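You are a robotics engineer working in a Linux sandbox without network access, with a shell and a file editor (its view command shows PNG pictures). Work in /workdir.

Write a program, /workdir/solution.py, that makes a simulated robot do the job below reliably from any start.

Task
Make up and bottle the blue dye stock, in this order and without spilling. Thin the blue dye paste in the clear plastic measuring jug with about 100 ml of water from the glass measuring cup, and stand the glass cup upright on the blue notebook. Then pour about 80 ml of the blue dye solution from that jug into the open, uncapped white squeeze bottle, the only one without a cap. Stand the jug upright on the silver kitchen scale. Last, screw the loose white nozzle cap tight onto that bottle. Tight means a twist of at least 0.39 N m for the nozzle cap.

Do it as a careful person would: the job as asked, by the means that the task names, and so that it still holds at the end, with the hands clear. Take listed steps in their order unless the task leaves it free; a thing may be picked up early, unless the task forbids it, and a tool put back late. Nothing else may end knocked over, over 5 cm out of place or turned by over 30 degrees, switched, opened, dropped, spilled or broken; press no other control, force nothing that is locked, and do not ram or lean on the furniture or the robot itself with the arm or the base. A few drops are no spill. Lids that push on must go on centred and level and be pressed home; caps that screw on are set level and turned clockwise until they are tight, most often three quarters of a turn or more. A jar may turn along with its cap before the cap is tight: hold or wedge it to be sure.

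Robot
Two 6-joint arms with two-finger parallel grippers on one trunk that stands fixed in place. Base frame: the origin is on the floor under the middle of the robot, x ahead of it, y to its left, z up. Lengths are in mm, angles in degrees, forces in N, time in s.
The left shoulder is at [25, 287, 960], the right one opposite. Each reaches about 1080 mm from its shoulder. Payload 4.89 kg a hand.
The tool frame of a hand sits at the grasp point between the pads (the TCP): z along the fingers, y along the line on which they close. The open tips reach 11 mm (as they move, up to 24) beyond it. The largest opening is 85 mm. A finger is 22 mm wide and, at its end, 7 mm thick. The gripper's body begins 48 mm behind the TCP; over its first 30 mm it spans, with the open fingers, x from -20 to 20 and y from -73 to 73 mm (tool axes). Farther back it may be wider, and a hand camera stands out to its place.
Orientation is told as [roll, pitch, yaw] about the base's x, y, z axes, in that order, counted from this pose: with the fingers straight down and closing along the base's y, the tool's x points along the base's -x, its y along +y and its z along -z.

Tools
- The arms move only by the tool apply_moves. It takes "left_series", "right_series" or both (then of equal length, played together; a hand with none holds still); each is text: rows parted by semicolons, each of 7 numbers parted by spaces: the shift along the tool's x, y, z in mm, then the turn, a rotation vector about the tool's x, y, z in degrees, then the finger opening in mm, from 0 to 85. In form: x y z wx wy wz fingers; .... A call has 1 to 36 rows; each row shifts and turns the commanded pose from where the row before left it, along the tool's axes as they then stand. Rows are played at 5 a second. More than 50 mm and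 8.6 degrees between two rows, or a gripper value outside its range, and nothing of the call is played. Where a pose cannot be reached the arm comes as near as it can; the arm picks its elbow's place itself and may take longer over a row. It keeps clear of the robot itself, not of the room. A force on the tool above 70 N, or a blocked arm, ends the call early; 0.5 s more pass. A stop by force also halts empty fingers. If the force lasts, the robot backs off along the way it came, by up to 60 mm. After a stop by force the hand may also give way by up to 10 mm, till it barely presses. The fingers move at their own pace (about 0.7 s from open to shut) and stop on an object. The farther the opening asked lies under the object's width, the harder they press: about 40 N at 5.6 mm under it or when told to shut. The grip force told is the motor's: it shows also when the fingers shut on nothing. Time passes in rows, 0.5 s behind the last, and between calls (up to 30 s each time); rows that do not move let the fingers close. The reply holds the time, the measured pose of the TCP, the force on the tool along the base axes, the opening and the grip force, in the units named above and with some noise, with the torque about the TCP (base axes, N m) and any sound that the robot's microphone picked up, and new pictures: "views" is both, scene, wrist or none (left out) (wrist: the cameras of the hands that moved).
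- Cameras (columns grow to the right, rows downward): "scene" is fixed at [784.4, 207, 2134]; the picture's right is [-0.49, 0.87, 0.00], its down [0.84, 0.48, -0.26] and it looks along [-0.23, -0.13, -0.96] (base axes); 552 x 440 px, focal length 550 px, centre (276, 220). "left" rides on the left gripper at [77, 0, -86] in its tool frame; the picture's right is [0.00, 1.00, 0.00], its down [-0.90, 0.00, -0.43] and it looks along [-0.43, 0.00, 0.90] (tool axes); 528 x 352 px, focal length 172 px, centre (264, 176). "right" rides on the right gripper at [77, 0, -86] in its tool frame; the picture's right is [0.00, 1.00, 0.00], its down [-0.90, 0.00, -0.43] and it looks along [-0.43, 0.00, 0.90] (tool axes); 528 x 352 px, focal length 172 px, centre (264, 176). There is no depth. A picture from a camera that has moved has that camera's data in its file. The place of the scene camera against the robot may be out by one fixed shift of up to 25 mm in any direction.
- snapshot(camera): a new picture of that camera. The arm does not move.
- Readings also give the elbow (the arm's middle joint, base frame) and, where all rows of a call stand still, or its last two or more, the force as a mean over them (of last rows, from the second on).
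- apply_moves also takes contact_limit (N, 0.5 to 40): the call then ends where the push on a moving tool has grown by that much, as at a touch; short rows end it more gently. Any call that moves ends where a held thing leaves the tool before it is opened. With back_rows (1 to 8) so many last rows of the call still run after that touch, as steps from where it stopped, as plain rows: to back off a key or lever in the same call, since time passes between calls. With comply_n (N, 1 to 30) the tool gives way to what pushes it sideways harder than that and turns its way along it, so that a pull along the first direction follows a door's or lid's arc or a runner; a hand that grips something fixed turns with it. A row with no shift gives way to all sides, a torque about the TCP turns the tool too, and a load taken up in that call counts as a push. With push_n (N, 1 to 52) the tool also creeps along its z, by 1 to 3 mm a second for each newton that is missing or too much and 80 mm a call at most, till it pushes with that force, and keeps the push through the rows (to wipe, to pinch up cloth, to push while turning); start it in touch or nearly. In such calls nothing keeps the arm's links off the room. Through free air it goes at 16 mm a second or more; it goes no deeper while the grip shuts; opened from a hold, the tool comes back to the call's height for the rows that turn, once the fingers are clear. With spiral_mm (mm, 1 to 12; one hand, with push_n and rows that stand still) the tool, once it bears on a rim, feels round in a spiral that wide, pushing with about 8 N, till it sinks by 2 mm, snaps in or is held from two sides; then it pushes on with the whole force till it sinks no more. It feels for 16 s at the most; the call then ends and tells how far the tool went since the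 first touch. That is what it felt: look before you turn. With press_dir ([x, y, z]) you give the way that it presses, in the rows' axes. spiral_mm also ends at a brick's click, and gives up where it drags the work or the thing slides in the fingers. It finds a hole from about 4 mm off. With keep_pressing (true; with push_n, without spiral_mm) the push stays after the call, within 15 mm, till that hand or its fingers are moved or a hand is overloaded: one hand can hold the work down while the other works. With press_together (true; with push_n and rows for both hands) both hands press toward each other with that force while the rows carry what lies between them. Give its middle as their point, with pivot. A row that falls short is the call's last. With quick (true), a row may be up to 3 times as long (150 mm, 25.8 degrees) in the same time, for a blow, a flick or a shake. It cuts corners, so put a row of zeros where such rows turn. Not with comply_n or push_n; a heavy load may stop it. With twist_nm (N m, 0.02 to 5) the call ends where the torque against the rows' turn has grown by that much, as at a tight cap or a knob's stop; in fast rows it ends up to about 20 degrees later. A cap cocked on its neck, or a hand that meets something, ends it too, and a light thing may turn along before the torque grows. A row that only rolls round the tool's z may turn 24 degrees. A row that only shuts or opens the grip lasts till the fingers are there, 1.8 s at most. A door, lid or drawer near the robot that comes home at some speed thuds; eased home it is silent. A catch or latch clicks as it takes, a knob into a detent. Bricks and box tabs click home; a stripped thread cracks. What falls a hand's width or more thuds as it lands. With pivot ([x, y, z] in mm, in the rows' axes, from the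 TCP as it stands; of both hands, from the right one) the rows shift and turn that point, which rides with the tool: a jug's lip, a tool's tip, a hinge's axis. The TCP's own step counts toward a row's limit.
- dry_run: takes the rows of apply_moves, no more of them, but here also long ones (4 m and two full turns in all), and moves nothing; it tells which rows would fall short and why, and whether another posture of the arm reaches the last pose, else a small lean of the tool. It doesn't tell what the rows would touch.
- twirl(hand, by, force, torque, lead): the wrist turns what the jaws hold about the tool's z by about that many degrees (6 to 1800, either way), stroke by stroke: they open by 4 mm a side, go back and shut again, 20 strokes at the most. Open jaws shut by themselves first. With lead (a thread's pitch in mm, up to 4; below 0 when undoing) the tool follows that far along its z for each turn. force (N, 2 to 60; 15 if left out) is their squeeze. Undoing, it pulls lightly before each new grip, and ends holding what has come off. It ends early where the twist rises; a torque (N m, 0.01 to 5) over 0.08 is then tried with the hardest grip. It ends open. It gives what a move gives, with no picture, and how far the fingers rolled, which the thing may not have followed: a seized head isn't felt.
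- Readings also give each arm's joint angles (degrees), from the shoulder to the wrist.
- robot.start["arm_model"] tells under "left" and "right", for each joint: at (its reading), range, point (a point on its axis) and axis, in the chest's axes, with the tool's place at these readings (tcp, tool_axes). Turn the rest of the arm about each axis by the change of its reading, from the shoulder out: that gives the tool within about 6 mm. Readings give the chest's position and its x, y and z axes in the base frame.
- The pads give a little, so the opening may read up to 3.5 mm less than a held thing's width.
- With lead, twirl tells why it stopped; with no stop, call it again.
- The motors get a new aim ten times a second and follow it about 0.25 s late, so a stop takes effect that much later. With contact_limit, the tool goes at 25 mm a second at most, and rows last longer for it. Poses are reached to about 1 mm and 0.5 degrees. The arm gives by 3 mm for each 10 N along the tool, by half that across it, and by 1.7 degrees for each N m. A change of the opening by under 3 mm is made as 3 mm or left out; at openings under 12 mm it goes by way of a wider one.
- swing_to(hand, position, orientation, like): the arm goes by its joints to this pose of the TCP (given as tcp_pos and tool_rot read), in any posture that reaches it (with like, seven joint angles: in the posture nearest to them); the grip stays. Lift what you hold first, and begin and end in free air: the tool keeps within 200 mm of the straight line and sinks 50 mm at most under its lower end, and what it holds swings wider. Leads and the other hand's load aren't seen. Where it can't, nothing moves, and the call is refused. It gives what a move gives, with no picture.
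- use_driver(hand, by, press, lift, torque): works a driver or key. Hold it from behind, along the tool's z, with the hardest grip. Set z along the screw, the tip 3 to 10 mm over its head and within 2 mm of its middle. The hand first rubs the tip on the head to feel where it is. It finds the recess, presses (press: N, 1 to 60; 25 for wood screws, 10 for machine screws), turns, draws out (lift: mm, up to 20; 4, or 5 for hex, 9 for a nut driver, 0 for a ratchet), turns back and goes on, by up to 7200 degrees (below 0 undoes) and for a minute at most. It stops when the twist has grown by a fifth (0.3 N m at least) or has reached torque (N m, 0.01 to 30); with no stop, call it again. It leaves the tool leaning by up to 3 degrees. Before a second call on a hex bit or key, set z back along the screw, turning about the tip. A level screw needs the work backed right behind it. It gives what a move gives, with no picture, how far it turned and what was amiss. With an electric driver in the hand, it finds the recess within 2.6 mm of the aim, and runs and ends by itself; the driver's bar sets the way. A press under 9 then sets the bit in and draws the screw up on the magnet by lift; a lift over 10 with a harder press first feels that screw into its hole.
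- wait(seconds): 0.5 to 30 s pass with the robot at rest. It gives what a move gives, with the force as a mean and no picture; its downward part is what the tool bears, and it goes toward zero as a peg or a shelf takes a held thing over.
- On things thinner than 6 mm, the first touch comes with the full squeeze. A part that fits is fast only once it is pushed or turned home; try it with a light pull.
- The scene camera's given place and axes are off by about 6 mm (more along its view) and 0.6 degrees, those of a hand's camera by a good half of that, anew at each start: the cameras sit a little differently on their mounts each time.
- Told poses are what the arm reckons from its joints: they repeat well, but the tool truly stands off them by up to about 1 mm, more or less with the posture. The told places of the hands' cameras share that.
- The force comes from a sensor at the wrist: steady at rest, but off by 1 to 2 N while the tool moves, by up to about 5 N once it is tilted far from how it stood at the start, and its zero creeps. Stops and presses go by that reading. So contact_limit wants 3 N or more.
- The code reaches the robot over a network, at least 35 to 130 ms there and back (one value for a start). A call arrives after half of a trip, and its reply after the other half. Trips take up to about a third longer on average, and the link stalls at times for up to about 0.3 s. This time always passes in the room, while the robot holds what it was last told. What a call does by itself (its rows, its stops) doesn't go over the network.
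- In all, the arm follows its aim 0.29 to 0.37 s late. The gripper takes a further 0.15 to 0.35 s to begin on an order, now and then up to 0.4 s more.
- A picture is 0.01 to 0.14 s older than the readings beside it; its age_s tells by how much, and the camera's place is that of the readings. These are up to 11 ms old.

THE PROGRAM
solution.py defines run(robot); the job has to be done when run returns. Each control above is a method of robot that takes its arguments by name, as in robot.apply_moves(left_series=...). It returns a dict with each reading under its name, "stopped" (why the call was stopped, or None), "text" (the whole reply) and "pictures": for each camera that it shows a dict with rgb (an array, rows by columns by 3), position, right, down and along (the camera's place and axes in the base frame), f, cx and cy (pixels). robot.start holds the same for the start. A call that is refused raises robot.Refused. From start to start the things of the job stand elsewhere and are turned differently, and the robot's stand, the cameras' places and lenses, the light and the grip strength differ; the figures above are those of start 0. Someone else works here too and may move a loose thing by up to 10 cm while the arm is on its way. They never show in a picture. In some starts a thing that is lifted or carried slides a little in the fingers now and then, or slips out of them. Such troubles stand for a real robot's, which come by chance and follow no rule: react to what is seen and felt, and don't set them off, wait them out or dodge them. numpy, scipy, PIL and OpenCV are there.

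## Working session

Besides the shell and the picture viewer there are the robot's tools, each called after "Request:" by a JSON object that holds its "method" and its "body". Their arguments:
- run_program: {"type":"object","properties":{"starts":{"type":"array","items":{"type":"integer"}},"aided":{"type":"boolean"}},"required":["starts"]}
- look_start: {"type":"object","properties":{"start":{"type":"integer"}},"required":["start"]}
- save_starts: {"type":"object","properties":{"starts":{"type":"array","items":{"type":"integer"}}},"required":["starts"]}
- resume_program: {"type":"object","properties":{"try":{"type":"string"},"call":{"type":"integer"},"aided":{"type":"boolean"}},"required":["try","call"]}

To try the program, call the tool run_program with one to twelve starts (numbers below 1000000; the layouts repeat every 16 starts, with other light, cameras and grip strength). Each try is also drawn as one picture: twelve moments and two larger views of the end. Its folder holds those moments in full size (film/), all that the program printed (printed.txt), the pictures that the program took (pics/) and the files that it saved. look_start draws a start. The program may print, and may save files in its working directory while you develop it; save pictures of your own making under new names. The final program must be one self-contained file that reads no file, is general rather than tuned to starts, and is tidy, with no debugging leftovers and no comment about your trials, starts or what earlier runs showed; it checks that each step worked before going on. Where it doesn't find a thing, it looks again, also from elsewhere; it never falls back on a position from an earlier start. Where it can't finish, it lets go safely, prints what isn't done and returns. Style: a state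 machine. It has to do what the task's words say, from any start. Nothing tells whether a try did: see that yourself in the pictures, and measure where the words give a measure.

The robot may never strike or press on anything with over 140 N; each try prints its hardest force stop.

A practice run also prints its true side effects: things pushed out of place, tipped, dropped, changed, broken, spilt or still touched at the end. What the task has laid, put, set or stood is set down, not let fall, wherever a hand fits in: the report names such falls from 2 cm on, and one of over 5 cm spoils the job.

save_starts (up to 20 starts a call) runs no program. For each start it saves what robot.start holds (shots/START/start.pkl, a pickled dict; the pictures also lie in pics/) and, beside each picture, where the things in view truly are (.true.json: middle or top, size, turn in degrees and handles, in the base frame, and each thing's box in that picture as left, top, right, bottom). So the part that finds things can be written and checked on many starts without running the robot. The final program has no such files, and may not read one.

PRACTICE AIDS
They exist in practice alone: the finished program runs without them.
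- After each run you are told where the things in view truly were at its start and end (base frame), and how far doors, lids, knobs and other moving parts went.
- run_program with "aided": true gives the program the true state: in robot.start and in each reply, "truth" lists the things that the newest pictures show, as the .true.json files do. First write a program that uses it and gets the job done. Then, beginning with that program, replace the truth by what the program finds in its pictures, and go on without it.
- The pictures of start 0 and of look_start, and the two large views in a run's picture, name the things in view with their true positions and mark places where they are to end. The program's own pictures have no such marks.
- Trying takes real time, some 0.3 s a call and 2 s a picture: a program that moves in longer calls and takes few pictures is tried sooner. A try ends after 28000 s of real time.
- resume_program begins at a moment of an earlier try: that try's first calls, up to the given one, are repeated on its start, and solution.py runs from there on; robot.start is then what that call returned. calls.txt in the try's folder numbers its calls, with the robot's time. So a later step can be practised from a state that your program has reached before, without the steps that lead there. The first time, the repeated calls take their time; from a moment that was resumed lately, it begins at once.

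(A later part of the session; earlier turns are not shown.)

View /workdir/runs/042_start4002/film.png

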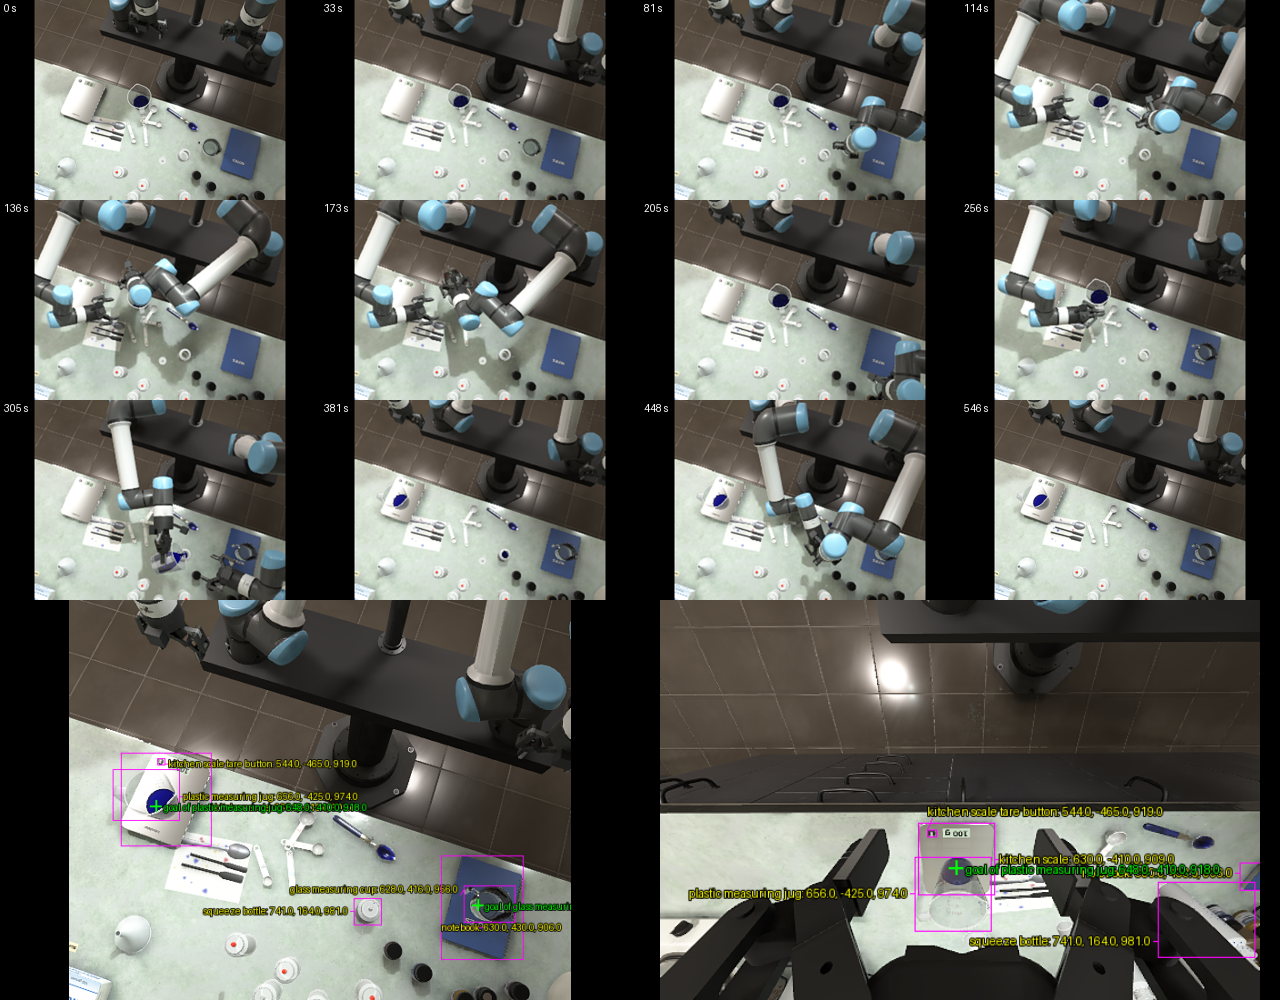

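View /workdir/runs/042_start4005/film.png

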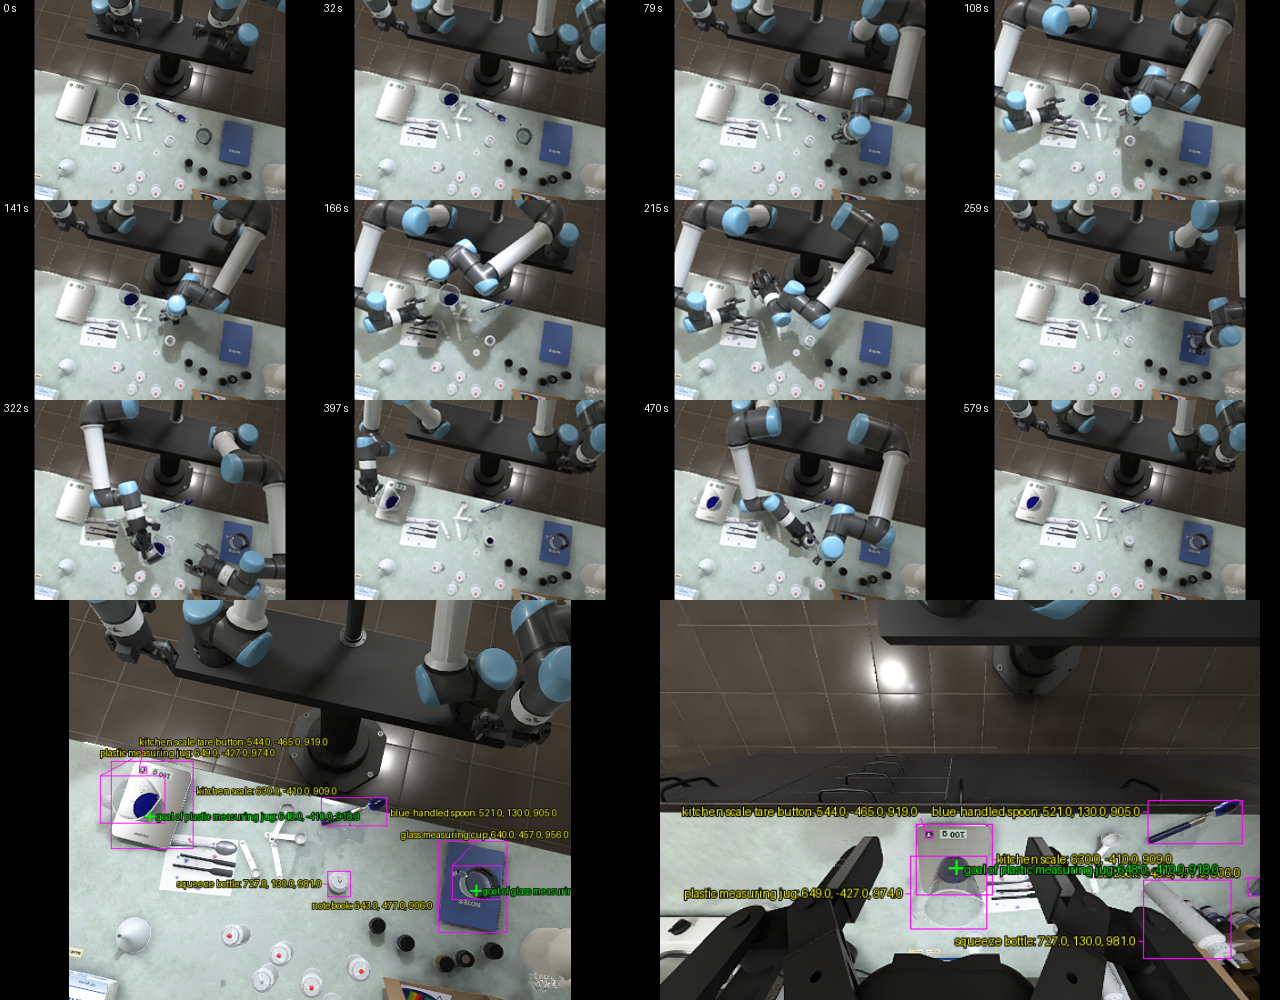

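```bash
cd /workdir && cat src/c_task.py
```

```text
# ---------------------------------------------------------------- the work cell

POSTS = {
    "cup": lambda pose: vessel_posts(CUP, pose),
    "jug": lambda pose: vessel_posts(JUG, pose),
    "bottle": bottle_posts,
    "cap": lambda pose: [post(pose[:3, 3], CAP_RADIUS, pose[2, 3] + CAP_HEIGHT)],
    "notebook": lambda pose: [],
    "scale": lambda pose: [],
}
TOPS = {"notebook": NOTEBOOK_HEIGHT, "scale": SCALE_HEIGHT, "jug": JUG.height, "cup": CUP.height,
        "bottle": BOTTLE_HEIGHT, "cap": CAP_HEIGHT}
RESTS = {"notebook": (75, 104), "scale": (91, 84)}      # half the sizes of the tops on which things can stand
WORK_AREA = (730, 50, COUNTER), (260, 640)              # its middle, and how far it reaches along x and y
CUP_SPHERES, JUG_SPHERES = vessel_spheres(CUP), vessel_spheres(JUG)
SCREENS = {"cup": CUP_SPHERES, "jug": np.array([[0, 0, 10, JUG.foot]]), "cap": CAP_SPHERES}    # what blocks the view
SLIDE = 14.0                                            # a load that has slid so far is gripped anew
NOTHING = np.array([[0.0, 0.0, -1e4, 0.0]])             # a sphere that is in nobody's way
# Overviews for the left hand (the right one mirrors them): x, y, height, yaw and lean of the tool.
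OVERVIEWS = ([(660, 420, 1260, 0, 6), (700, 400, 1240, -90, 8), (740, 120, 1230, 0, -4)],
             [(560, 520, 1230, 0, 0), (780, 220, 1210, -45, 0), (620, 140, 1230, 0, 20)])


def viewpoints(target, sights, distances, leans=(0, 20), rolls=range(0, 360, 30)):
    """Tool poses from which the hand's camera has a target in the free part of its picture, along
    sights (heading and dip).  The later a distance or lean stands in its list, the higher its cost."""
    poses, costs = [], []
    for sight, (i, distance), (j, lean) in itertools.product(sights, enumerate(distances), enumerate(leans)):
        aim = shift(*target) @ turn("z", sight[0]) @ turn("y", 90 + sight[1]) @ shift(0, 0, -distance)
        mount = turn("y", lean) @ shift(*-CAMERA)
        poses += [aim @ turn("z", roll) @ mount for roll in rolls]
        costs += [25.0 * i + 8.0 * j] * len(rolls)
    return np.array(poses), np.array(costs)


def spots_on(centre, load):
    """Tool poses that stand a load upright on a point, turned every way."""
    return np.array([shift(*centre) @ turn("z", yaw) @ load.grasp for yaw in range(0, 360, 15)])


def cheapest(choices, costs, what, trouble=NoWay):
    """The possible choices, the cheapest first."""
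    ranked = [choices[i] for i in np.argsort(costs) if np.isfinite(costs[i])]
    if not ranked:
        raise trouble(f"no way to {what}")
    return ranked


class Cell:
    """The robot, and what it knows of the things around it."""

    def __init__(self, robot):
        self.robot, self.readings = robot, dict(robot.start)
        self.arms = {hand: Arm(self, hand) for hand in HANDS}
        self.last_aim = None    # the arm that was sent somewhere last, and the pose
        self.mounts = dict.fromkeys(HANDS, NOMINAL_MOUNT)
        self.finger_views = {hand: [] for hand in HANDS}
        self.things = {}        # the poses of the things of the job that are found and not in a hand
        self.origins = {}       # where each thing was picked up
        self.capped = []        # the poses of the other bottles
        self.doubts = {}        # for a thing, the last pose that a second look did not bear out
        self.mirages = []       # names and poses of things that were not found on a closer look

    def call(self, method, **arguments):
        try:
            reply = getattr(self.robot, method)(**arguments)
        except self.robot.Refused as refusal:
            raise Trouble(f"{method} was refused: {refusal}") from None
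        self.readings.update(reply)
        return reply

    def holder(self, name):
        return next((arm for arm in self.arms.values() if arm.load and arm.load.name == name), None)

    def top_of(self, name):
        return place(self.things[name], (0, 0, TOPS[name]))

    def posts(self, ignore=()):
        groups = [POSTS[name](pose) for name, pose in self.things.items() if name not in ignore]
        return sum(groups + [bottle_posts(pose, CAPPED_HEIGHT) for pose in self.capped], [])

    def obstacles(self, ignore=()):
        """The known things, and wide posts for whatever may stand behind and beside those of the job."""
        known = [pose[:2, 3] for pose in (*self.things.values(), *self.origins.values())]
        if not known:
            return self.posts(ignore)
        right, (back, left) = np.min(known, 0)[1] - 110, np.max(known, 0) + 110
        back, top = max(back, min((pose[0, 3] for pose in self.capped), default=0)), COUNTER + TALL
        beside = [post((back - 100, y), 200, top) for y in (max(left, 560) + 200, min(right, -560) - 200)]
        return self.posts(ignore) + [post((back + 3000, 0), 3000, top)] + beside

    # -- seeing

    def picture(self, arm):
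        """A new picture of a hand's camera.  The first ones with open fingers tell how the camera sits."""
        picture = Picture(self.call("snapshot", camera=arm.hand)["pictures"][arm.hand])
        views = self.finger_views[arm.hand]
        if arm.opening > 84 and len(views) < 8:
            views.append(picture)
            self.mounts[arm.hand] = true_mount(views)
        picture.pose = arm.pose @ self.mounts[arm.hand]
        return picture

    def view(self, arm, depth):
        """A new picture in which the parts of the robot up to a depth are blanked out."""
        picture = self.picture(arm)
        spheres = np.vstack([each.spheres(load=each.load and each.load._replace(spheres=SCREENS[each.load.name]))
                             for each in self.arms.values()])
        picture.hide(spheres[norm(spheres[:, :3] - picture.eye, axis=1) < depth])
        return picture

    def overview(self, arm, views):
        """Pictures of the counter from high above it."""
        side, shots = 1 if arm.hand == "left" else -1, []
        for x, y, z, yaw, lean in views:
            arm.travel([standing(x, side * y, side * yaw, z) @ turn("y", lean) @ DOWN], floor=COUNTER + TALL - 20)
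            shots.append((self.view(arm, 300), arm.pose))
        arm.park()
        for picture, tool in shots:
            picture.pose = tool @ self.mounts[arm.hand]
            picture.hide_glare()
        return [picture for picture, _ in shots]

    def search(self, name, pictures, spots, belief=None, margin=0.0):
        """The pose at which pictures show a thing standing near one of some spots, or None."""
        spots[:, 2] = COUNTER
        for rest in set(RESTS) & set(self.things) - {name}:
            spots[(np.abs(place(inv(self.things[rest]), spots)[:, :2]) < RESTS[rest]).all(1), 2] += TOPS[rest]
        if name not in RESTS:
            spots = spots[gap_to_posts(spots[:, None], 10, self.posts((name, "cap"))) > 0]
        found = sightings(pictures, LOOKS[name], spots, 4 if belief is None else 2, belief)
        found = [(score - 0.15 * sum(kind == name and apart(pose, mirage) < 30 for kind, mirage in self.mirages), pose)
                 for score, pose in found if score > LOOKS[name].least + margin]
        return max(found, key=lambda sighting: sighting[0])[1] if found else None

    def survey(self, views):
        """Look over the counter for the things that are not found yet, and for those to keep clear of."""
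        pictures = [picture for arm in self.arms.values() for picture in self.overview(arm, views)]
        self.capped += [pose for pose in capped_bottles(pictures)
                        if all(apart(pose, other) > 25 for other in self.capped)]
        for name in [name for name in TOPS if name not in self.things]:
            pose = self.search(name, pictures, grid(*WORK_AREA, LOOKS[name].step + 2))
            if pose is not None:
                self.things[name] = pose

    def view_of(self, name, arm):
        return self.view(arm, norm(place(arm.pose, CAMERA) - self.top_of(name)) + 40)

    def spot(self, name, pictures, reach=130.0, margin=0.0):
        """The pose at which pictures show a thing near where it is believed to be, or None."""
        belief = self.things[name]
        return self.search(name, pictures, grid(belief[:3, 3], (reach, reach), LOOKS[name].step), belief, margin)

    def look_at(self, name, arm, sights, distances, clear):
        """One picture of a thing along one of some sights, or none if the hand cannot get there above a height."""
        poses, costs = viewpoints(self.top_of(name), sights, distances)
        costs += arm.strain(poses, floor=COUNTER + clear) + arm.effort(poses)
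        try:
            arm.travel(cheapest(poses, costs, f"look at the {name}")[:8])
        except NoWay:
            return []
        return [self.view_of(name, arm)]

    def look_around(self, name, arm):
        """The pose at which a thing shows in pictures from above and from several sides together, or None."""
        sides = [list(itertools.product((side - 25, side, side + 25), (45, 62))) for side in (60, 180, 300)]
        pictures = [picture for sights in ([(0, 90)], *sides)
                    for picture in self.look_at(name, arm, sights, (180, 230, 290), CAPPED_HEIGHT)]
        if len(pictures) < 3:
            return self.spot(name, pictures, 180)
        for picture in pictures:
            picture.hide_glare()
        return self.spot(name, pictures, 180, margin=0.07)

    def confirm(self, name, arm, tolerance, turned=180):
        """Check that a thing is still where it was, within a distance and an angle, and correct its place
        across the line of sight.  A place that has been doubted once and found again is not doubted anew."""
        belief, pose = self.things[name], self.spot(name, [self.view_of(name, arm)])
        if pose is not None:
            across = np.cross(UP, belief[:3, 3] - place(arm.pose, CAMERA))
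            aside = (pose - belief)[:3, 3] @ across * across / (across @ across + 1e-6)
            twist = abs(wrap(yaw_of(pose) - yaw_of(belief)))
            if max(norm(aside), apart(pose, belief) / 3) < tolerance and twist <= turned:
                self.things[name] = shift(*aside) @ belief
                return
        if name not in self.doubts or apart(belief, self.doubts[name]) > 5:
            self.doubts[name], self.things[name] = belief, belief if pose is None else pose
            raise Trouble(f"the {name} is not where it was seen")

    def inspect(self, name, arm):
        """Find out exactly where a thing stands, from close above it or else from all around."""
        for _ in range(3):
            pictures = self.look_at(name, arm, [(0, 90)], (130, 165, 200, 240, 290), CAPPED_HEIGHT - 60)
            belief, pose = self.things[name], self.spot(name, pictures)
            if pictures and pose is None:
                arm.misses.append(arm.pose)
                pose = self.look_around(name, arm)
            if pose is None:
                break
            self.things[name] = pose
            if apart(pose, belief) < 20:
                return pose
        self.mirages.append((name, self.things.pop(name)))
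        raise Trouble(f"the {name} is not found")

    def scout(self, name, arm):
        """Carry the load upright to where the hand's camera sees a thing past it, and check that it is there."""
        centre, picture = self.top_of(name), self.view(arm, 250)
        poses = np.concatenate([spots_on(centre + reach * heading(angle) + height * UP, arm.load)
                                for angle in range(0, 360, 45) for reach, height in ((90, 140), (160, 90), (230, 150))])
        outline = place(self.things[name], np.vstack([curve.points for curve in LOOKS[name].curves]))
        hidden = np.isnan(picture.values("bright", np.array([place(arm.pose @ inv(pose), outline) for pose in poses])))
        costs = 200 * hidden.mean(1) + norm(poses[:, :3, 3] - centre, axis=1) / 10
        arm.travel(cheapest(poses, costs + arm.strain(poses) + arm.effort(poses), f"look at the {name}")[:8])
        self.confirm(name, arm, 10)

    def regauge(self, arm):
        """See how the load lies in the hand now; returns whether it was recognised."""
        grasp, score = slipped(self.picture(arm), arm.load.name, arm.pose, arm.load.grasp)
        arm.load = arm.load._replace(grasp=grasp)
        return score > 0.2

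    def check_hold(self, arm):
        """Make sure that the load is still safe between the fingers."""
        if not self.regauge(arm) or norm(step_between(arm.gripped, arm.load.grasp)[:3]) > SLIDE:
            raise BadHold(f"the {arm.load.name} has slid in the {arm.hand} hand")


# ---------------------------------------------------------------- ways to hold things

def grasp_along(point, yaw, dip, roll=0.0):
    """The tool at a point, its fingers along a heading and dipped; with no roll, the camera is below."""
    return shift(*point) @ turn("z", yaw) @ turn("y", 90 + dip) @ turn("z", roll)


def cap_grasp(yaw, lean):
    """Fingers around the cap's skirt, their tips just clear of what the cap stands on."""
    height = fingertip(2 * CAP_RADIUS) * math.cos(math.radians(lean)) + 11 * math.sin(math.radians(abs(lean))) + 1.5
    return standing(0, 0, yaw, CAP_SKIRT / 2) @ turn("y", lean) @ shift(0, 0, height - CAP_SKIRT / 2) @ DOWN


def bar_grasp(reach, lean):
    """Fingers on the top bar of the jug's handle, so near its wall that the jug cannot swing."""
    return standing(-reach, 0, 180, 100) @ turn("y", lean) @ DOWN


def strap_grasp(side, dip, height):
    """Fingers from the side on both faces of the upright part of the jug's handle."""
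    return shift(-88, 0, height) @ turn("y", 2.8) @ grasp_along((0, 0, 0), side, dip, 180) @ shift(0, 0, -14)


# For each thing its loads, each with a cost.  The cup is held by its wall, deep in the hand.
LOADS = {
    "cup": [(abs(skew) * 0.8, Load("cup", CUP_SPHERES, standing(0, 0, side + skew, 54.5) @ DOWN, 78.5, 85))
            for skew in range(-48, 49, 12) for side in (0, 180)],
    "jug": [(3 * abs(lean - 8), Load("jug", JUG_SPHERES, bar_grasp(reach, lean), 22.5, 50))
            for reach, lean in ((67, 8), (68, 0), (70, 16))]
    + [(15 + abs(dip - 25), Load("jug", JUG_SPHERES, strap_grasp(side, dip, height), 6.0, 22))
       for dip, height in ((12, 76), (25, 76), (38, 68)) for side in (90, -90)],
    "cap": [(3 * abs(lean), Load("cap", CAP_SPHERES, cap_grasp(yaw, lean), 2 * CAP_RADIUS, 58))
            for lean in (0, 8, -8, 15, -15, 22, -22) for yaw in range(0, 360, 15)],
}
UPRIGHT_CAP = LOADS["cap"][0][1]
APPROACH = {"cup": 58.0, "jug": 45.0, "cap": 45.0}      # the fingers come in on a thing from so far back


# ---------------------------------------------------------------- pouring

@dataclass
class Pour:
    """One pouring step, and the account of how much has run over."""
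    source: str
    vessel: Vessel
    target: str
    volume: float
    mouth: float        # the height of the lip's path, in the target's frame
    back: float         # how far the lip stays before the middle of the target's mouth
< truncated lines 280-463 >
... arm.let_go()
        self.things[name] = standing(*self.things[name][:2, 3], yaw, centre[2])

    def put_back(self, arm):
        centre = self.cell.origins[arm.load.name][:3, 3]
        self.carry(arm, centre, None)
        self.set_down(arm, centre)

    def tilt_back(self, arm, pour):
        """Turn a pouring vessel about its lip until nothing runs, and lift it off the mouth."""
        lip = shift(pour.vessel.lip, 0, pour.vessel.lip_height)
        about, angle = arm.held_pose @ lip, tilt_of(arm.held_pose) - pour.tilts[0]
        if angle > 0:
            arm.follow(np.array([raised(about @ turn("y", -angle * t), 22 * t) @ inv(lip) @ arm.load.grasp
                                 for t in np.linspace(0, 1, 8)[1:]]), (10, 3.5))
            arm.move(raised(arm.pose, 15), CARRY)

    def take_post(self, watcher, pour, angle, stages):
        """Bring the free hand's camera to where it sees the target from the side of the pour, out of
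        the way of the arm that pours."""
        height, dips, distances = pour.sight
        target, worker = place(self.things[pour.target], (0, 0, height)), watcher.other
        swept = worker.spheres(stages)
        offs = list(itertools.product((90, -90, 70, -70, 110, -110, 50, -50, 130, -130, 25, -25), range(len(dips))))
        poses, costs = viewpoints(target, [(angle + 180 + off, dips[k]) for off, k in offs], distances,
                                  leans=(10, 20), rolls=range(0, 360, 45))
        costs += np.repeat([abs(abs(off) - 90) / 2 + 10 * k for off, k in offs], len(poses) // len(offs))
        eyes = poses[:, :3, :3] @ CAMERA + poses[:, :3, 3]
        to_middle, to_foot = (end + np.linspace(0.2, 1, 14)[:, None] * (eyes - end)[:, None]
                              for end in (target, target - (height - 10) * UP))
        costs[gap_to_posts(to_foot, 20.0, self.cell.obstacles((pour.target, "cap"))) < 0] += 60
        costs[gap_to_spheres(to_middle, 10.0, swept) < 0] += 100
        costs += watcher.strain(poses, avoid=np.vstack([swept, worker.spheres()])) + watcher.effort(poses)
        watcher.travel(pose for pose in cheapest(poses, costs, f"watch the {pour.target}")[:20]
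                       if worker.plan(stages[0], avoid=watcher.spheres(pose[None])) is not None)

    def hold_bottle(self, arm):
        """Grip the bottle from the side, below its shoulder."""
        if arm.spread:
            return
        grips, costs = [], []
        for yaw, dip, height in itertools.product(range(-180, 180, 10), (35, 25, 45), (85, 70, 100)):
            grips.append(grasp_along(place(self.things["bottle"], (0, 0, height)), yaw, dip))
            costs.append(abs(dip - 35) / 2 + abs(height - 85) / 3)
        grips, back = np.array(grips), shift(0, 0, -80)
        turning = arm.other.spheres(spots_on(self.cell.top_of("bottle"), UPRIGHT_CAP)[::2])
        room = dict(ignore=("bottle", "cap"), floor=COUNTER + 20, avoid=np.vstack([turning, arm.other.spheres()]))
        costs += np.maximum(arm.strain(grips, **room), arm.strain(grips @ back, **room)) + arm.effort(grips)
        grip = arm.travel([grip @ back for grip in cheapest(grips, costs, "hold the bottle")[:20]],
                          floor=COUNTER + 20) @ inv(back)
        self.cell.confirm("bottle", arm, 6)
        grip[:2, 3] = self.things["bottle"][:2, 3]
        arm.settle(grip @ back)
        arm.spread = 85
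        if arm.move(grip, GENTLE, touch=4):
            raise Trouble("the fingers met something on the way to the bottle")
        arm.grip(2 * BOTTLE_RADIUS - 9)
        if abs(arm.opening - 2 * BOTTLE_RADIUS) > 5:
            raise Trouble("the fingers did not close on the bottle")

    def twist_cap(self, by):
        """Give the cap on the held bottle one stroke; returns why it ended early, if it did."""
        arm, around = self.turner, shift(*self.cell.top_of("bottle")) @ raised(UPRIGHT_CAP.grasp, -CAP_SUNK)
        arm.grip(UPRIGHT_CAP.opening)
        if not arm.spread:
            poses = np.array([raised(around, CAP_HEIGHT) @ turn("z", angle) for angle in range(0, 360, 30)])
            arm.travel(cheapest(poses, arm.strain(poses) + arm.effort(poses), "reach the cap"))
            arm.spread = arm.order
        arm.settle(around @ turn("z", step_between(around, arm.pose)[5]))
        arm.roll_to(by / 2)
        reply = self.cell.call("twirl", hand=arm.hand, by=by, force=15, torque=CAP_TORQUE,
                               lead=math.copysign(CAP_PITCH, by))
        self.turned += reply.get("fingers rolled", 0)
        return reply["stopped"] or ""

    def free_hands(self):
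        """Take the hands that hold nothing out of the way, the higher one first."""
        idle = sorted((arm for arm in self.arms if not arm.load), key=lambda arm: -arm.pose[2, 3])
        for arm in idle:
            if arm.spread:
                arm.let_go()
        for arm in idle:
            arm.park()

    def empty_hands(self):
        """Put what is held back where it came from."""
        for arm in self.arms:
            if arm.load:
                self.put_back(arm)
                self.free_hands()

    def missing(self):
        """The things that the steps ahead need and that are not found."""
        needed = {name for step in self.steps for name in (step.thing, step.rest)}
        return [name for name in TOPS if name in needed and name not in self.things and not self.cell.holder(name)]

    # -- states

    def choose(self):
        if not self.steps:
            return self.finish
        if self.turner:
            return self.tighten_cap
        if self.missing():
            return self.survey
        return self.steps[0].state if self.cell.holder(self.steps[0].thing) else self.fetch

    def survey(self):
        """Look over the counter with empty hands, each time from other places."""
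        self.empty_hands()
        sought = self.missing()
        self.cell.survey(next(self.overviews))
        if "bottle" in sought and "bottle" in self.things:      # from afar a capped bottle looks much the same
            arm = self.by_nearness("bottle")[0]
            self.cell.inspect("bottle", arm)
            arm.park()
        if self.missing():
            raise Trouble(f"not found: {', '.join(self.missing())}")
        return self.choose

    def fetch(self):
        """Pick up the thing that the next step needs, in the way that suits what is to come."""
        step = self.steps[0]
        near, far = self.by_nearness(step.thing)
        far.park()
        self.cell.inspect(step.thing, near)
        options = [(arm, load) for arm in (near, far) for _, load in LOADS[step.thing]]
        costs = [extra + cost + self.load_cost(arm, load, step)
                 for arm, extra in ((near, 0), (far, 30)) for cost, load in LOADS[step.thing]]
        arm, load = cheapest(options, costs, f"take the {step.thing}")[0]
        arm.other.park()
        self.take(arm, load)
        return self.choose

    def pour(self):
        """Tilt the vessel over its target step by step, while the other hand's camera reads the level."""
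        cell, pour = self.cell, self.steps[0].pour
        arm = cell.holder(pour.source)
        watcher, tilt = arm.other, pour.tilts[0]
        target = cell.inspect(pour.target, watcher)

        def at(tilt):
            return pour.pose(target, angle, tilt) @ arm.load.grasp

        angles, costs = self.pour_costs(arm, arm.load, pour)
        costs += arm.effort(np.array([pour.pose(target, angle, tilt) @ arm.load.grasp for angle in angles])) / 2
        for angle in cheapest(angles, costs, f"pour into the {pour.target}", BadHold)[:8]:
            stages = pour.stages(target, angle) @ arm.load.grasp
            if arm.plan(stages[0], avoid=NOTHING) is not None:
                break
        else:
            raise Trouble(f"no clear way to the {pour.target}")
        self.take_post(watcher, pour, angle, stages)
        cell.confirm(pour.target, watcher, 8)
        excess = pour.content(cell.picture(watcher), self.things[pour.target]) - pour.base - pour.poured
        if excess > 18 and self.failures[len(self.steps)] < 2:
            raise Trouble(f"something blue is in the way of reading the level in the {pour.target}")
        cell.check_hold(arm)
        arm.travel(stages[:1])
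        cell.check_hold(arm)
        cell.confirm(pour.target, watcher, 5)
        watched, self.things[pour.target] = self.things[pour.target], target
        pour.begin(pour.content(cell.picture(watcher), watched))
        arm.move(at(tilt), GENTLE)
        for _ in range(30):
            cell.check_hold(arm)
            before = min(tilt, tilt_of(arm.held_pose) + 0.5)
            tilt = pour.next_tilt(before)
            speed = 4, min(1, 3 / pour.yield_at(tilt))
            arm.follow(np.array([at(t) for t in np.linspace(before, tilt, 4)[1:]]), speed)
            for _ in range(3):
                cell.call("wait", seconds=1.5)
                if pour.account(pour.content(cell.picture(watcher), watched), tilt):
                    break
            if pour.poured > pour.volume - 2.5 or tilt == pour.tilts[-1]:
                break
        self.tilt_back(arm, pour)
        if pour.poured < 0.88 * pour.volume:
            raise BadHold(f"only {pour.poured:.0f} ml have run into the {pour.target}")
        if pour.poured > 1.15 * pour.volume:
            print(f"{pour.poured:.0f} ml went into the {pour.target} instead of {pour.volume:.0f} ml")
        self.dye.stock = PASTE_ML + self.water.poured
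        self.steps.pop(0)
        watcher.park()
        return self.choose

    def stand(self):
        """Stand the held vessel in the middle of its resting place."""
        cell, step = self.cell, self.steps[0]
        arm = cell.holder(step.thing)
        if not np.isfinite(self.spot_costs(arm, arm.load, self.cell.top_of(step.rest), step.rest)[1]).any():
            self.put_back(arm)
            return self.choose
        cell.regauge(arm)
        cell.scout(step.rest, arm)
        self.carry(arm, cell.top_of(step.rest), step.rest)
        self.set_down(arm, cell.top_of(step.rest))
        if apart(cell.inspect(step.thing, arm), self.things[step.rest]) > 45:
            raise Trouble(f"the {step.thing} does not stand in the middle of the {step.rest}")
        self.steps.pop(0)
        return self.choose

    def seat_cap(self):
        """With the bottle held by the other hand, lower the cap level on its neck."""
        cell = self.cell
        arm = cell.holder("cap")
        for _ in range(2):      # the bottle is looked at again once it is held, as the grip may shift it
            cell.inspect("bottle", arm)
            self.carry(arm, cell.top_of("bottle") - 20 * UP, "bottle")
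            self.hold_bottle(arm.other)
        mouth = shift(*cell.top_of("bottle")) @ turn("z", yaw_of(arm.held_pose))
        for height in (20, 6):
            cell.regauge(arm)
            arm.move(raised(mouth, height) @ arm.load.grasp, GENTLE)
        cell.regauge(arm)
        arm.settle(raised(mouth, 6) @ arm.load.grasp, 0.3)
        seated = arm.move(raised(mouth, -12) @ arm.load.grasp, (1, 1), touch=4)
        cell.regauge(arm)
        if seated and arm.held_pose[2, 3] > mouth[2, 3] - 3:      # it bears on the rim: feel for the neck
            height = arm.pose[2, 3]
            arm.play(np.zeros((3, 6)), push_n=8, spiral_mm=6, press_dir=list(-arm.pose[2, :3]))
            seated = arm.pose[2, 3] < height - 3 or arm.held_pose[2, 3] < mouth[2, 3] - 3
        if not seated:
            arm.move(raised(arm.pose, 40), GENTLE)
            raise Trouble("the cap does not go over the neck")
        self.things["cap"], arm.load = arm.held_pose, None
        self.turner, self.turned = arm, 0.0
        return self.tighten_cap

    def tighten_cap(self):
        """Turn the cap clockwise until the twist rises early in a stroke.  A cocked cap binds too soon."""
        if not self.can_turn(self.turner, self.things["bottle"]):
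            return self.bring_in_reach
        self.hold_bottle(self.turner.other)
        for _ in range(9):
            before = self.turned
            if "rose to the torque" in self.twist_cap(140) and self.turned < before + 30:
                if self.turned < 270:
                    break
                self.steps.pop(0)
                return self.choose
        return self.take_cap_off

    def bring_in_reach(self):
        """Leave the turning to the nearer arm; the other one draws the bottle toward it as far as needed."""
        self.free_hands()
        self.turner, holder = self.by_nearness("bottle")
        toward = heading(150 if self.turner.hand == "left" else -150)
        self.hold_bottle(holder)
        draws = [shift(*distance * toward) for distance in range(0, 150, 5)]
        hover = raised(self.things["bottle"], CAP_HEIGHT)
        draw = next((draw for draw in draws if self.can_turn(self.turner, draw @ hover)), draws[0])
        grip = holder.pose
        holder.follow(np.array([raised(grip, 4), draw @ raised(grip, 4), draw @ grip]), GENTLE)
        self.things.update({name: draw @ self.things[name] for name in ("bottle", "cap")})
        if not self.can_turn(self.turner, self.things["bottle"]):
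            raise Trouble("the bottle is out of reach")
        return self.tighten_cap

    def take_cap_off(self):
        """Undo a cap that does not run on the thread and lift it off, to set it on anew."""
        arm = self.turner
        free = any("come off" in self.twist_cap(-140) for _ in range(5))
        arm.grip(0)
        held = abs(arm.opening - UPRIGHT_CAP.width) < 2.5
        if held and not free:
            raise Trouble("the cap is stuck before it is tight")
        self.turner = None
        del self.things["cap"]
        if not held:
            raise Trouble("the cap is not on the bottle")
        arm.load, arm.gripped = UPRIGHT_CAP, UPRIGHT_CAP.grasp
        arm.move(raised(arm.pose, 40), GENTLE)
        raise Trouble("the cap did not run on the thread")

    def finish(self):
        self.free_hands()
        print("done")

    def recover(self):
        """Get into a safe state from which the step can be tried again."""
        pour = self.steps[0].pour if self.steps else None
        arm = pour and self.cell.holder(pour.source)
        if arm:
            self.tilt_back(arm, pour)
        self.free_hands()
        if arm:
            self.carry(arm, self.cell.origins[pour.source][:3, 3], None)
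        return self.choose

    def start_over(self):
        """Recover, and put back what is held to take it anew."""
        self.recover()
        self.empty_hands()
        return self.choose

    def give_up(self):
        """Put down what is held, withdraw, and tell what is not done."""
        try:
            self.start_over()
        except Trouble as trouble:
            print(f"withdrawing: {trouble}")
        print("not done:", "; ".join(step.words for step in self.steps) or "clearing the hands")


def run(robot):
    Job(robot).run()
```

```bash
cd /workdir && sed -n 275,470p src/c_task.py
```

```text
    vessel: Vessel
    target: str
    volume: float
    mouth: float        # the height of the lip's path, in the target's frame
    back: float         # how far the lip stays before the middle of the target's mouth
    edge: float         # the radius of that mouth
    tilts: tuple        # from a tilt at which nothing runs yet to one that empties the vessel
    content: Callable   # reads the volume in the target from a picture
    sight: tuple        # from where to watch: the height looked at, dips and distances
    base: float         # what the target holds at first
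    stock: float        # about what the source holds at first,
    doubt: float        # and by how much that may be off
    poured: float = 0.0
    left: float = 0.0   # in the source, as far as its tilt tells
    outset: tuple = ()  # as the vessel begins to tilt: the target's reading and the volume poured
    readings: tuple = ()    # since then: pairs of the volume seen to have run, and the tilt

    def pose(self, target, angle, tilt):
        """The vessel as it pours along a heading, its lip as low as the near edge of the mouth allows."""
        vessel = self.vessel
        lean = min(math.radians(tilt) + math.atan2(vessel.lip - vessel.foot, vessel.height), math.pi / 2)
        lip = place(target, (0, 0, self.mouth + (self.edge - self.back) / math.tan(lean))) - self.back * heading(angle)
        return shift(*lip) @ turn("z", angle) @ turn("y", tilt) @ shift(-vessel.lip, 0, -vessel.lip_height)

    def stages(self, target, angle):
        """The vessel as it waits above the mouth, and then at ever larger tilts."""
        return np.array([raised(self.pose(target, angle, self.tilts[0] - 3), 20)]
                        + [self.pose(target, angle, tilt) for tilt in self.tilts])

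    def yield_at(self, tilt):
        """ml for each degree of tilt."""
        return max(1.5, (holds(self.vessel, tilt - 1) - holds(self.vessel, tilt + 3)) / 4)

    def next_tilt(self, tilt):
        """A tilt that lets a part of the missing volume run out."""
        drain = max(holds(self.vessel, tilt) - self.left - 20, 0) + np.clip(0.7 * (self.volume - self.poured), 3, 22)
        return min(tilt + min(drain / self.yield_at(tilt), 8), self.tilts[-1])

    def begin(self, seen):
        """Open the account with a reading of the target from the present point of view."""
        expected = self.base + self.poured
        self.outset = seen if abs(seen - expected) < 18 else expected, self.poured
        self.left, self.readings = self.stock - self.poured, ()

    def account(self, seen, tilt):
        """Enter a reading of the target, and tell whether it agrees with the others.  The vessel's shape
        gives what it keeps at each tilt; what it held is fitted to the readings.  The later ones count
        more; a single odd one does not count, but repeated ones overrule all else."""
        zero, poured = self.outset
        if seen > 0 or self.poured < 10:
            self.readings += ((seen - zero, tilt),)
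        odds = np.linspace(-2.5, 2.5, 301)
        stocks, cost = self.stock - poured + self.doubt * odds, 1.4 * odds ** 2 / (odds ** 2 + 0.8)
        for age, (gain, then) in enumerate(reversed(self.readings)):
            miss = (np.maximum(0, stocks - holds(self.vessel, then)) - gain) ** 2
            cost += 0.65 ** age * miss / (miss + 100)
        gain = max(0.0, stocks[cost.argmin()] - holds(self.vessel, tilt))
        self.poured, self.left = poured + gain, stocks[cost.argmin()] - gain
        return abs(seen - zero - gain) < 7


# ---------------------------------------------------------------- the job

Step = namedtuple("Step", "words thing state pour rest")


class Job:
    """The state machine.  Each state does one step, checks it, and returns the next state."""

    def __init__(self, robot):
        self.cell = Cell(robot)
        self.things, self.arms = self.cell.things, list(self.cell.arms.values())
        self.water = Pour("cup", CUP, "jug", WATER_ML, mouth=JUG.height + 15, back=25, edge=JUG.lip + 4,
                          tilts=(22, 42, 62, 82), content=jug_content, sight=(45, (40, 33, 57), (220, 270, 320)),
                          base=PASTE_ML, stock=160, doubt=70)
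        self.dye = Pour("jug", JUG, "bottle", DYE_ML, mouth=BOTTLE_HEIGHT + 6, back=6, edge=NECK_RADIUS,
                        tilts=(48, 58, 68, 77), content=bottle_content, sight=(95, (15, 25, 35), (230, 280, 330)),
                        base=0, stock=PASTE_ML + WATER_ML, doubt=50)
        self.steps = [
            Step("thin the paste with water", "cup", self.pour, self.water, "notebook"),
            Step("stand the glass cup on the notebook", "cup", self.stand, None, "notebook"),
            Step("pour the dye into the bottle", "jug", self.pour, self.dye, "scale"),
            Step("stand the jug on the scale", "jug", self.stand, None, "scale"),
            Step("screw the cap tight onto the bottle", "cap", self.seat_cap, None, "bottle")]
        self.failures = Counter()       # by the number of steps that were left
        self.overviews = itertools.cycle(OVERVIEWS)
        self.turner = None              # while the cap is on the bottle: the arm that has set it there
        self.turned = 0.0               # and how far it has turned it

    def run(self):
        state = self.choose
        while state:
            try:
                state = state()
            except Trouble as trouble:
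                print(f"{state.__name__}: {trouble}")
                arm, aim = self.cell.last_aim
                arm.misses.append(aim)
                self.failures[len(self.steps)] += 1
                failures = self.failures[len(self.steps)]
                if failures >= 12:
                    state = self.give_up
                else:
                    state = self.start_over if isinstance(trouble, BadHold) or failures % 3 == 0 else self.recover

    # -- weighing the options

    def pour_costs(self, arm, load, pour):
        """Headings, and for each the cost of pouring that way."""
        angles, target = np.arange(-180, 180, 10), self.things[pour.target]
        poses = np.concatenate([pour.stages(target, angle) for angle in angles]) @ load.grasp
        costs = arm.strain(poses, load=load, ignore=(load.name, pour.target), avoid=NOTHING)
        gaps = gap_to_posts(*arm.body(poses, load=load), POSTS[pour.target](target))
        costs += np.where(gaps > 3, 8 * np.maximum(0, 16 - gaps), np.inf)
        joints = np.nan_to_num(posture(arm.hand, poses)[0]).reshape(len(angles), -1, 6)
        smooth = np.abs(np.diff(joints, axis=1)).max((1, 2)) < 60
        return angles, np.where(smooth, costs.reshape(len(angles), -1).max(1), np.inf)

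    def spot_costs(self, arm, load, centre, rest):
        """Tool poses that set a load down on a point, and the cost of each."""
        spots = spots_on(centre, load)
        room = dict(load=load, opening=load.opening, ignore=(load.name, rest), floor=COUNTER - 15, avoid=NOTHING)
        ways = (spots, raised(spots, 45), spots @ shift(0, 0, -70))
        return spots, np.max([arm.strain(way, **room) for way in ways], axis=0)

    def load_cost(self, arm, load, step):
        """The cost of taking a thing in a certain way and doing with it what is left to do."""
        grasp = self.things[load.name] @ load.grasp
        way = np.array([grasp, grasp @ shift(0, 0, -APPROACH[load.name]), raised(grasp, CLUTTER)])
        cost = arm.strain(way, opening=load.opening, ignore=(load.name,), floor=COUNTER - 25, avoid=NOTHING).max()
        if not np.isfinite(cost):
            return cost
        cost += arm.effort(way[:1])[0] / 2
        resting = self.spot_costs(arm, load, self.cell.top_of(step.rest), step.rest)[1].min()
        if step.pour:   # a hand that can pour but does not reach the resting place leaves that to the other
            return cost + self.pour_costs(arm, load, step.pour)[1].min() + min(resting, 120)
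        return cost + resting

    def by_nearness(self, name):
        """The arm on a thing's side of the counter, and the other one."""
        return self.arms if self.things[name][1, 3] > 0 else self.arms[::-1]

    def can_turn(self, arm, bottle):
        """Whether an arm reaches far enough to stand upright over a bottle's cap."""
        poses = spots_on(place(bottle, (0, 0, BOTTLE_HEIGHT)), UPRIGHT_CAP)
        return (slack(posture(arm.hand, poses)[0]) > 3).any()

    # -- handling

    def take(self, arm, load):
        """Move in on a thing, grip it and lift it clear of the low things around it."""
        name, back = load.name, shift(0, 0, -APPROACH[load.name])
        if arm.order != load.opening:
            arm.grip(load.opening)
        arm.travel([self.things[name] @ load.grasp @ back], floor=COUNTER + 10)
        self.cell.confirm(name, arm, 5, turned=12)
        goal = self.things[name] @ load.grasp
        if arm.gaps(line(arm.pose, goal), ignore=(name,), floor=COUNTER - 25).min() < 1:
            raise Trouble(f"no room for the fingers at the {name}")
        arm.settle(goal @ back)
        arm.spread = load.opening
        if arm.move(goal, GENTLE, touch=4):
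            raise Trouble(f"the fingers met something on the way to the {name}")
        arm.grip(0)
        if abs(arm.opening - load.width) > 4:
            raise Trouble(f"the fingers did not close on the {name}")
        arm.load, arm.gripped = load._replace(width=arm.opening), load.grasp
        self.cell.origins[name] = self.things.pop(name)
        arm.move(raised(goal, CLUTTER + 5), GENTLE)
        self.cell.check_hold(arm)

    def carry(self, arm, centre, rest):
        """Bring the load upright above a point, turned as it suits the arm."""
        self.cell.regauge(arm)
        spots, costs = self.spot_costs(arm, arm.load, centre, rest)
        spots = cheapest(spots, costs + arm.effort(spots), f"set the {arm.load.name} down")
        arm.travel([raised(spot, CLUTTER + 5) for spot in spots[:10]])

    def set_down(self, arm, centre):
        """Lower the load on a point until it stands, and let go."""
        name, yaw = arm.load.name, yaw_of(arm.held_pose)
        for height in (35, 12):
            arm.move(raised(shift(*centre) @ turn("z", yaw) @ arm.load.grasp, height), GENTLE, touch=5)
            self.cell.regauge(arm)
        goal = shift(*centre) @ turn("z", yaw) @ arm.load.grasp
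        if not (arm.move(raised(goal, 8), (3, 1.5), touch=4) or arm.move(raised(goal, -10), (2, 1), touch=4)):
            arm.move(raised(goal, CLUTTER), GENTLE)
            raise Trouble(f"the {name} does not come to stand")
        arm.let_go()
        self.things[name] = standing(*self.things[name][:2, 3], yaw, centre[2])

    def put_back(self, arm):
        centre = self.cell.origins[arm.load.name][:3, 3]
        self.carry(arm, centre, None)
        self.set_down(arm, centre)
```

```bash
cd /workdir && ls runs/042_start4002/pics | grep png | tr '\n' ' '; echo; cat dev/p1.py | head -40; cat dev/logger.py | head -90; sed -n 15,60p runs/042_start4005/calls.txt | tr '\n' ';'
```

```text
000_left.png 000_right.png 000_scene.png 002_left.png 005_left.png 007_left.png 011_right.png 014_right.png 016_right.png 021_left.png 025_left.png 029_left.png 035_left.png 037_right.png 041_right.png 042_right.png 043_left.png 047_left.png 048_right.png 050_right.png 052_left.png 056_right.png 057_left.png 061_right.png 062_left.png 065_right.png 066_left.png 070_right.png 071_left.png 075_right.png 076_left.png 079_right.png 080_left.png 084_right.png 085_left.png 088_right.png 089_left.png 093_right.png 094_left.png 097_right.png 103_left.png 104_left.png 110_left.png 111_left.png 114_left.png 116_left.png 123_left.png 127_right.png 133_right.png 140_right.png 142_left.png 144_left.png 145_left.png 146_right.png 150_right.png 151_left.png 152_left.png 154_right.png 159_left.png 160_right.png 163_left.png 164_right.png 167_left.png 168_right.png 172_left.png 173_right.png 176_left.png 177_right.png 180_left.png 181_right.png 185_left.png 186_right.png 189_left.png 193_right.png 194_right.png 199_right.png 200_right.png 204_right.png 207_right.png 214_right.png 219_left.png 222_left.png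 229_left.png 232_left.png 233_left.png 237_right.png 245_left.png 246_left.png 249_left.png 251_left.png 253_left.png 258_left.png 
import sys,json; sys.path.insert(0,'/workdir/dev')
from d import *
def plain(R,n):
    f=glob.glob(f'/workdir/runs/{R}/pics/{n:03d}_*.json')[0]; j=json.load(open(f))
    rgb=cv2.imread(f[:-5]+'.png')[:,:,::-1]
    pose=pose_of(j['position'],np.column_stack([j['right'],j['down'],j['along']]))
    p=Picture(dict(rgb=rgb,f=j['f'],cx=j['cx'],cy=j['cy']),pose); p.rgb=np.float32(rgb); p.hand=f[:-5].split('_')[-1]
    return p
if __name__=='__main__':
    R='033_start2000'
    print(open(glob.glob(f'/workdir/runs/{R}/pics/133*.json')[0]).read())
    ims=[]
    T=standing(718,93)
    for n in (133,136,7,157):
        p=plain(R,n)
        S=sightings([p],LOOKS['bottle'],grid(T[:3,3],(110,110),3),3,T)
        print(n,[(round(float(s),2),P[:2,3]) for s,P in S])
        im=cv2.resize(p.rgb[:,:,::-1].astype(np.uint8),None,fx=1.4,fy=1.4,interpolation=cv2.INTER_CUBIC)
        ims.append(label(im,str(n)))
    tile(ims,2)


# ---- dev overlay: logging
import pickle, sys, time, traceback
_LOG = open('log.txt', 'w')
def log(*a):
    print(*[np.round(x, 1) if isinstance(x, (np.ndarray, float)) else x for x in a], file=_LOG, flush=True)
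class _Truth:
    NAMES = {'glass measuring cup': 'cup', 'plastic measuring jug': 'jug', 'notebook': 'notebook', 'kitchen scale pan': 'scale'}
    def __init__(s): s.seen = {}; s.fresh = set()
    def update(s, things, clock):
        s.fresh = set()
        for t in things:
            n = s.NAMES.get(t['name'])
            if t['name'] in ('squeeze bottle', 'nozzle cap'):
                n = 'bottle' if t['name'] == 'squeeze bottle' else 'cap'
                if 'jug' not in s.seen: continue
                if not hasattr(s, 'off'): s.off = np.array(s.seen['jug']['centre'][:2]) - (565, -61)
                if min(norm(t['centre'][:2] - s.off - p) for p in ((902, -31), (917, 86), (907, 269), (964, 171), (978, 62))) < 12 or t['centre'][0] - s.off[0] > 930: continue
            if n and n not in s.fresh:
                s.seen[n] = t; s.fresh.add(n)
    def pose(s, n):
        t = s.seen[n]
        if n == 'scale': return standing(*t['top'][:2], t['yaw'] + 90)
        d = {'cup': 12.2, 'jug': 17.5}.get(n, 0) * heading(t['yaw'])
        return standing(t['centre'][0] + d[0], t['centre'][1] + d[1], t['yaw'], t['foot_top_z'][0])
TRUTH = _Truth()
_call, _picture, _init, _plan = Cell.call, Cell.picture, Cell.__init__, Arm.plan
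_N = Counter()
def _state():
    f = sys._getframe(); names = []
    while f.f_code.co_name != 'run': names.append(f.f_code.co_name); f = f.f_back
    return [n for n in names if not n.startswith('_') and n not in ('picture', 'call')][::-1]
def _init2(self, robot):
    _init(self, robot); TRUTH.update(robot.start.get('truth', []), 0)
_LAST = {}
def _watch(self):
    held = {a.load.name: a for a in self.arms.values() if a.load}
    for n in TRUTH.fresh:
        t = TRUTH.seen[n]
        if n in held:
            a = held[n]; h = a.held_pose
            c = place(h, {'cup': (-12.2, 0, 43), 'jug': (-17.5, 0, 56), 'cap': (0, 0, 17), 'bottle': (0, 0, 81)}[n])
            v = np.r_[(t['centre'] - c) @ h[:3, :3], t['tilt'] - tilt_of(h)]; k = n + ' held'
            if norm(v - _LAST.get(k, 0)) > 2.5:
                log('  HELD call', _N['call'], n, 'err', v, 'tilt', tilt_of(h), 'z', h[2, 3], 'w', a.opening, 'F', a.reading('wrist_force'), list(a.reading('wrist_torque'))); _LAST[k] = v
            _LAST.pop(n, None)
        else:
            v = np.r_[t.get('centre', t.get('top')), t.get('tilt', 0)]; _LAST.pop(n + ' held', None)
            if n in _LAST and norm(v - _LAST[n]) > 2.5: log('  MOVED call', _N['call'], '/'.join(_state()), n, _LAST[n], '->', v, t['yaw'])
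            if n not in _LAST or norm(v - _LAST[n]) > 2.5: _LAST[n] = v
def _call2(self, method, **kw):
    r = _call(self, method, **kw); _N['call'] += 1
    if 'truth' in r and r.get('pictures'): TRUTH.update(r['truth'], 0); _watch(self)
    st = _state()
    st = st or ['?']
    if st[0] != _N['state']: _N['state'] = st[0]; log('==', st[0], 'call', _N['call'], 't', self.readings['clock'], 'cpu', time.process_time())
    sound = [l for l in r['text'].split('\n') if 'sound' in l.lower()]
    if r['stopped'] or sound or 'out of reach' in r['text']: log('  call', _N['call'], '/'.join(st), (r['stopped'] or '')[:110], sound, [l for l in r['text'].split('\n') if 'out of reach' in l], *[self.arms[h].pose[:3, 3] for h in HANDS])
    if method == 'twirl': log('  twirl', r.get('fingers rolled'), r.get('strokes'), *[self.arms[h].pose[:3, 3] for h in HANDS])
    if 'grip' in st and max(self.readings[h + '_finger_force'] for h in HANDS) > 5: log('  grip', *[(self.readings[h + '_grip_width'], self.readings[h + '_finger_force']) for h in HANDS])
    return r
def _picture2(self, arm):
    p = _picture(self, arm); _N['pic'] += 1; cam = arm.hand
    shot = dict(self.readings['pictures'][cam]); name = f"{_N['pic']:03d}_{cam}_{'-'.join(_state())}"
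    rec = dict(shot=shot, pose=p.pose, cam=cam, truth={k: dict(v) for k, v in TRUTH.seen.items()}, fresh=set(TRUTH.fresh), all=self.readings.get('truth'),
               things=dict(self.things), tools={h: a.pose for h, a in self.arms.items()}, openings={h: a.opening for h, a in self.arms.items()},
               loads={h: a.load and (a.load.name, a.load.grasp) for h, a in self.arms.items()}, clock=self.readings['clock'], call=_N['call'])
    pickle.dump(rec, open(name + '.pkl', 'wb'))
    return p
def _plan2(self, goal, *a, **kw):
    t = time.process_time(); r = _plan(self, goal, *a, **kw); t = time.process_time() - t
    if r is None or t > 2: log('  plan', self.hand, goal[:3, 3], 'none' if r is None else len(r), 'cpu', t)
    return r
Cell.call, Cell.picture, Cell.__init__, Arm.plan = _call2, _picture2, _init2, _plan2
_run = run
def run(robot):
    try: _run(robot)
    except Exception: log(traceback.format_exc()); print('CRASH')
    log('end cpu', time.process_time(), 'calls', _N['call'], 'pics', _N['pic'])

_account, _take, _print, _stand = Pour.account, Job.take, print, Job.set_down
def _account2(self, seen, tilt):
    r = _account(self, seen, tilt); log('  pour', self.target, 'tilt', float(tilt), 'seen', float(seen - self.outset[0] + self.outset[1]), 'poured', float(self.poured), 'stock', float(self.left)); return r
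_begin = Pour.begin
def _begin2(self, seen):
    _begin(self, seen); log('  base', float(seen))
Pour.begin = _begin2
def _take2(self, arm, load):
    log('  take', arm.hand, load.name, [i for i, (c, l) in enumerate(LOADS[load.name]) if l is load]); _take(self, arm, load)
15 65.5 s apply_moves;16 65.7 s snapshot;17 70.0 s apply_moves;18 73.5 s apply_moves;19 73.6 s snapshot;20 78.9 s apply_moves;21 79.0 s snapshot;22 81.1 s apply_moves;23 84.5 s apply_moves;24 86.3 s apply_moves;25 89.5 s apply_moves;26 89.6 s snapshot;27 93.7 s apply_moves;28 93.8 s snapshot;29 98.8 s apply_moves;30 101.3 s apply_moves;31 101.5 s snapshot;32 102.4 s snapshot;33 102.9 s snapshot;34 107.7 s apply_moves;35 110.2 s apply_moves;36 112.4 s apply_moves;37 115.6 s apply_moves;38 119.0 s apply_moves;39 122.6 s apply_moves;40 122.7 s snapshot;41 125.9 s apply_moves;42 126.0 s snapshot;43 132.6 s apply_moves;44 132.8 s snapshot;45 134.6 s apply_moves;46 135.7 s apply_moves;47 139.1 s apply_moves;48 140.9 s apply_moves;49 144.0 s apply_moves;50 144.2 s snapshot;51 148.2 s apply_moves;52 148.4 s snapshot;53 153.1 s apply_moves;54 155.9 s apply_moves;55 156.1 s snapshot;56 157.0 s snapshot;57 157.3 s snapshot;58 161.7 s apply_moves;59 164.6 s apply_moves;60 164.8 s snapshot;
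```

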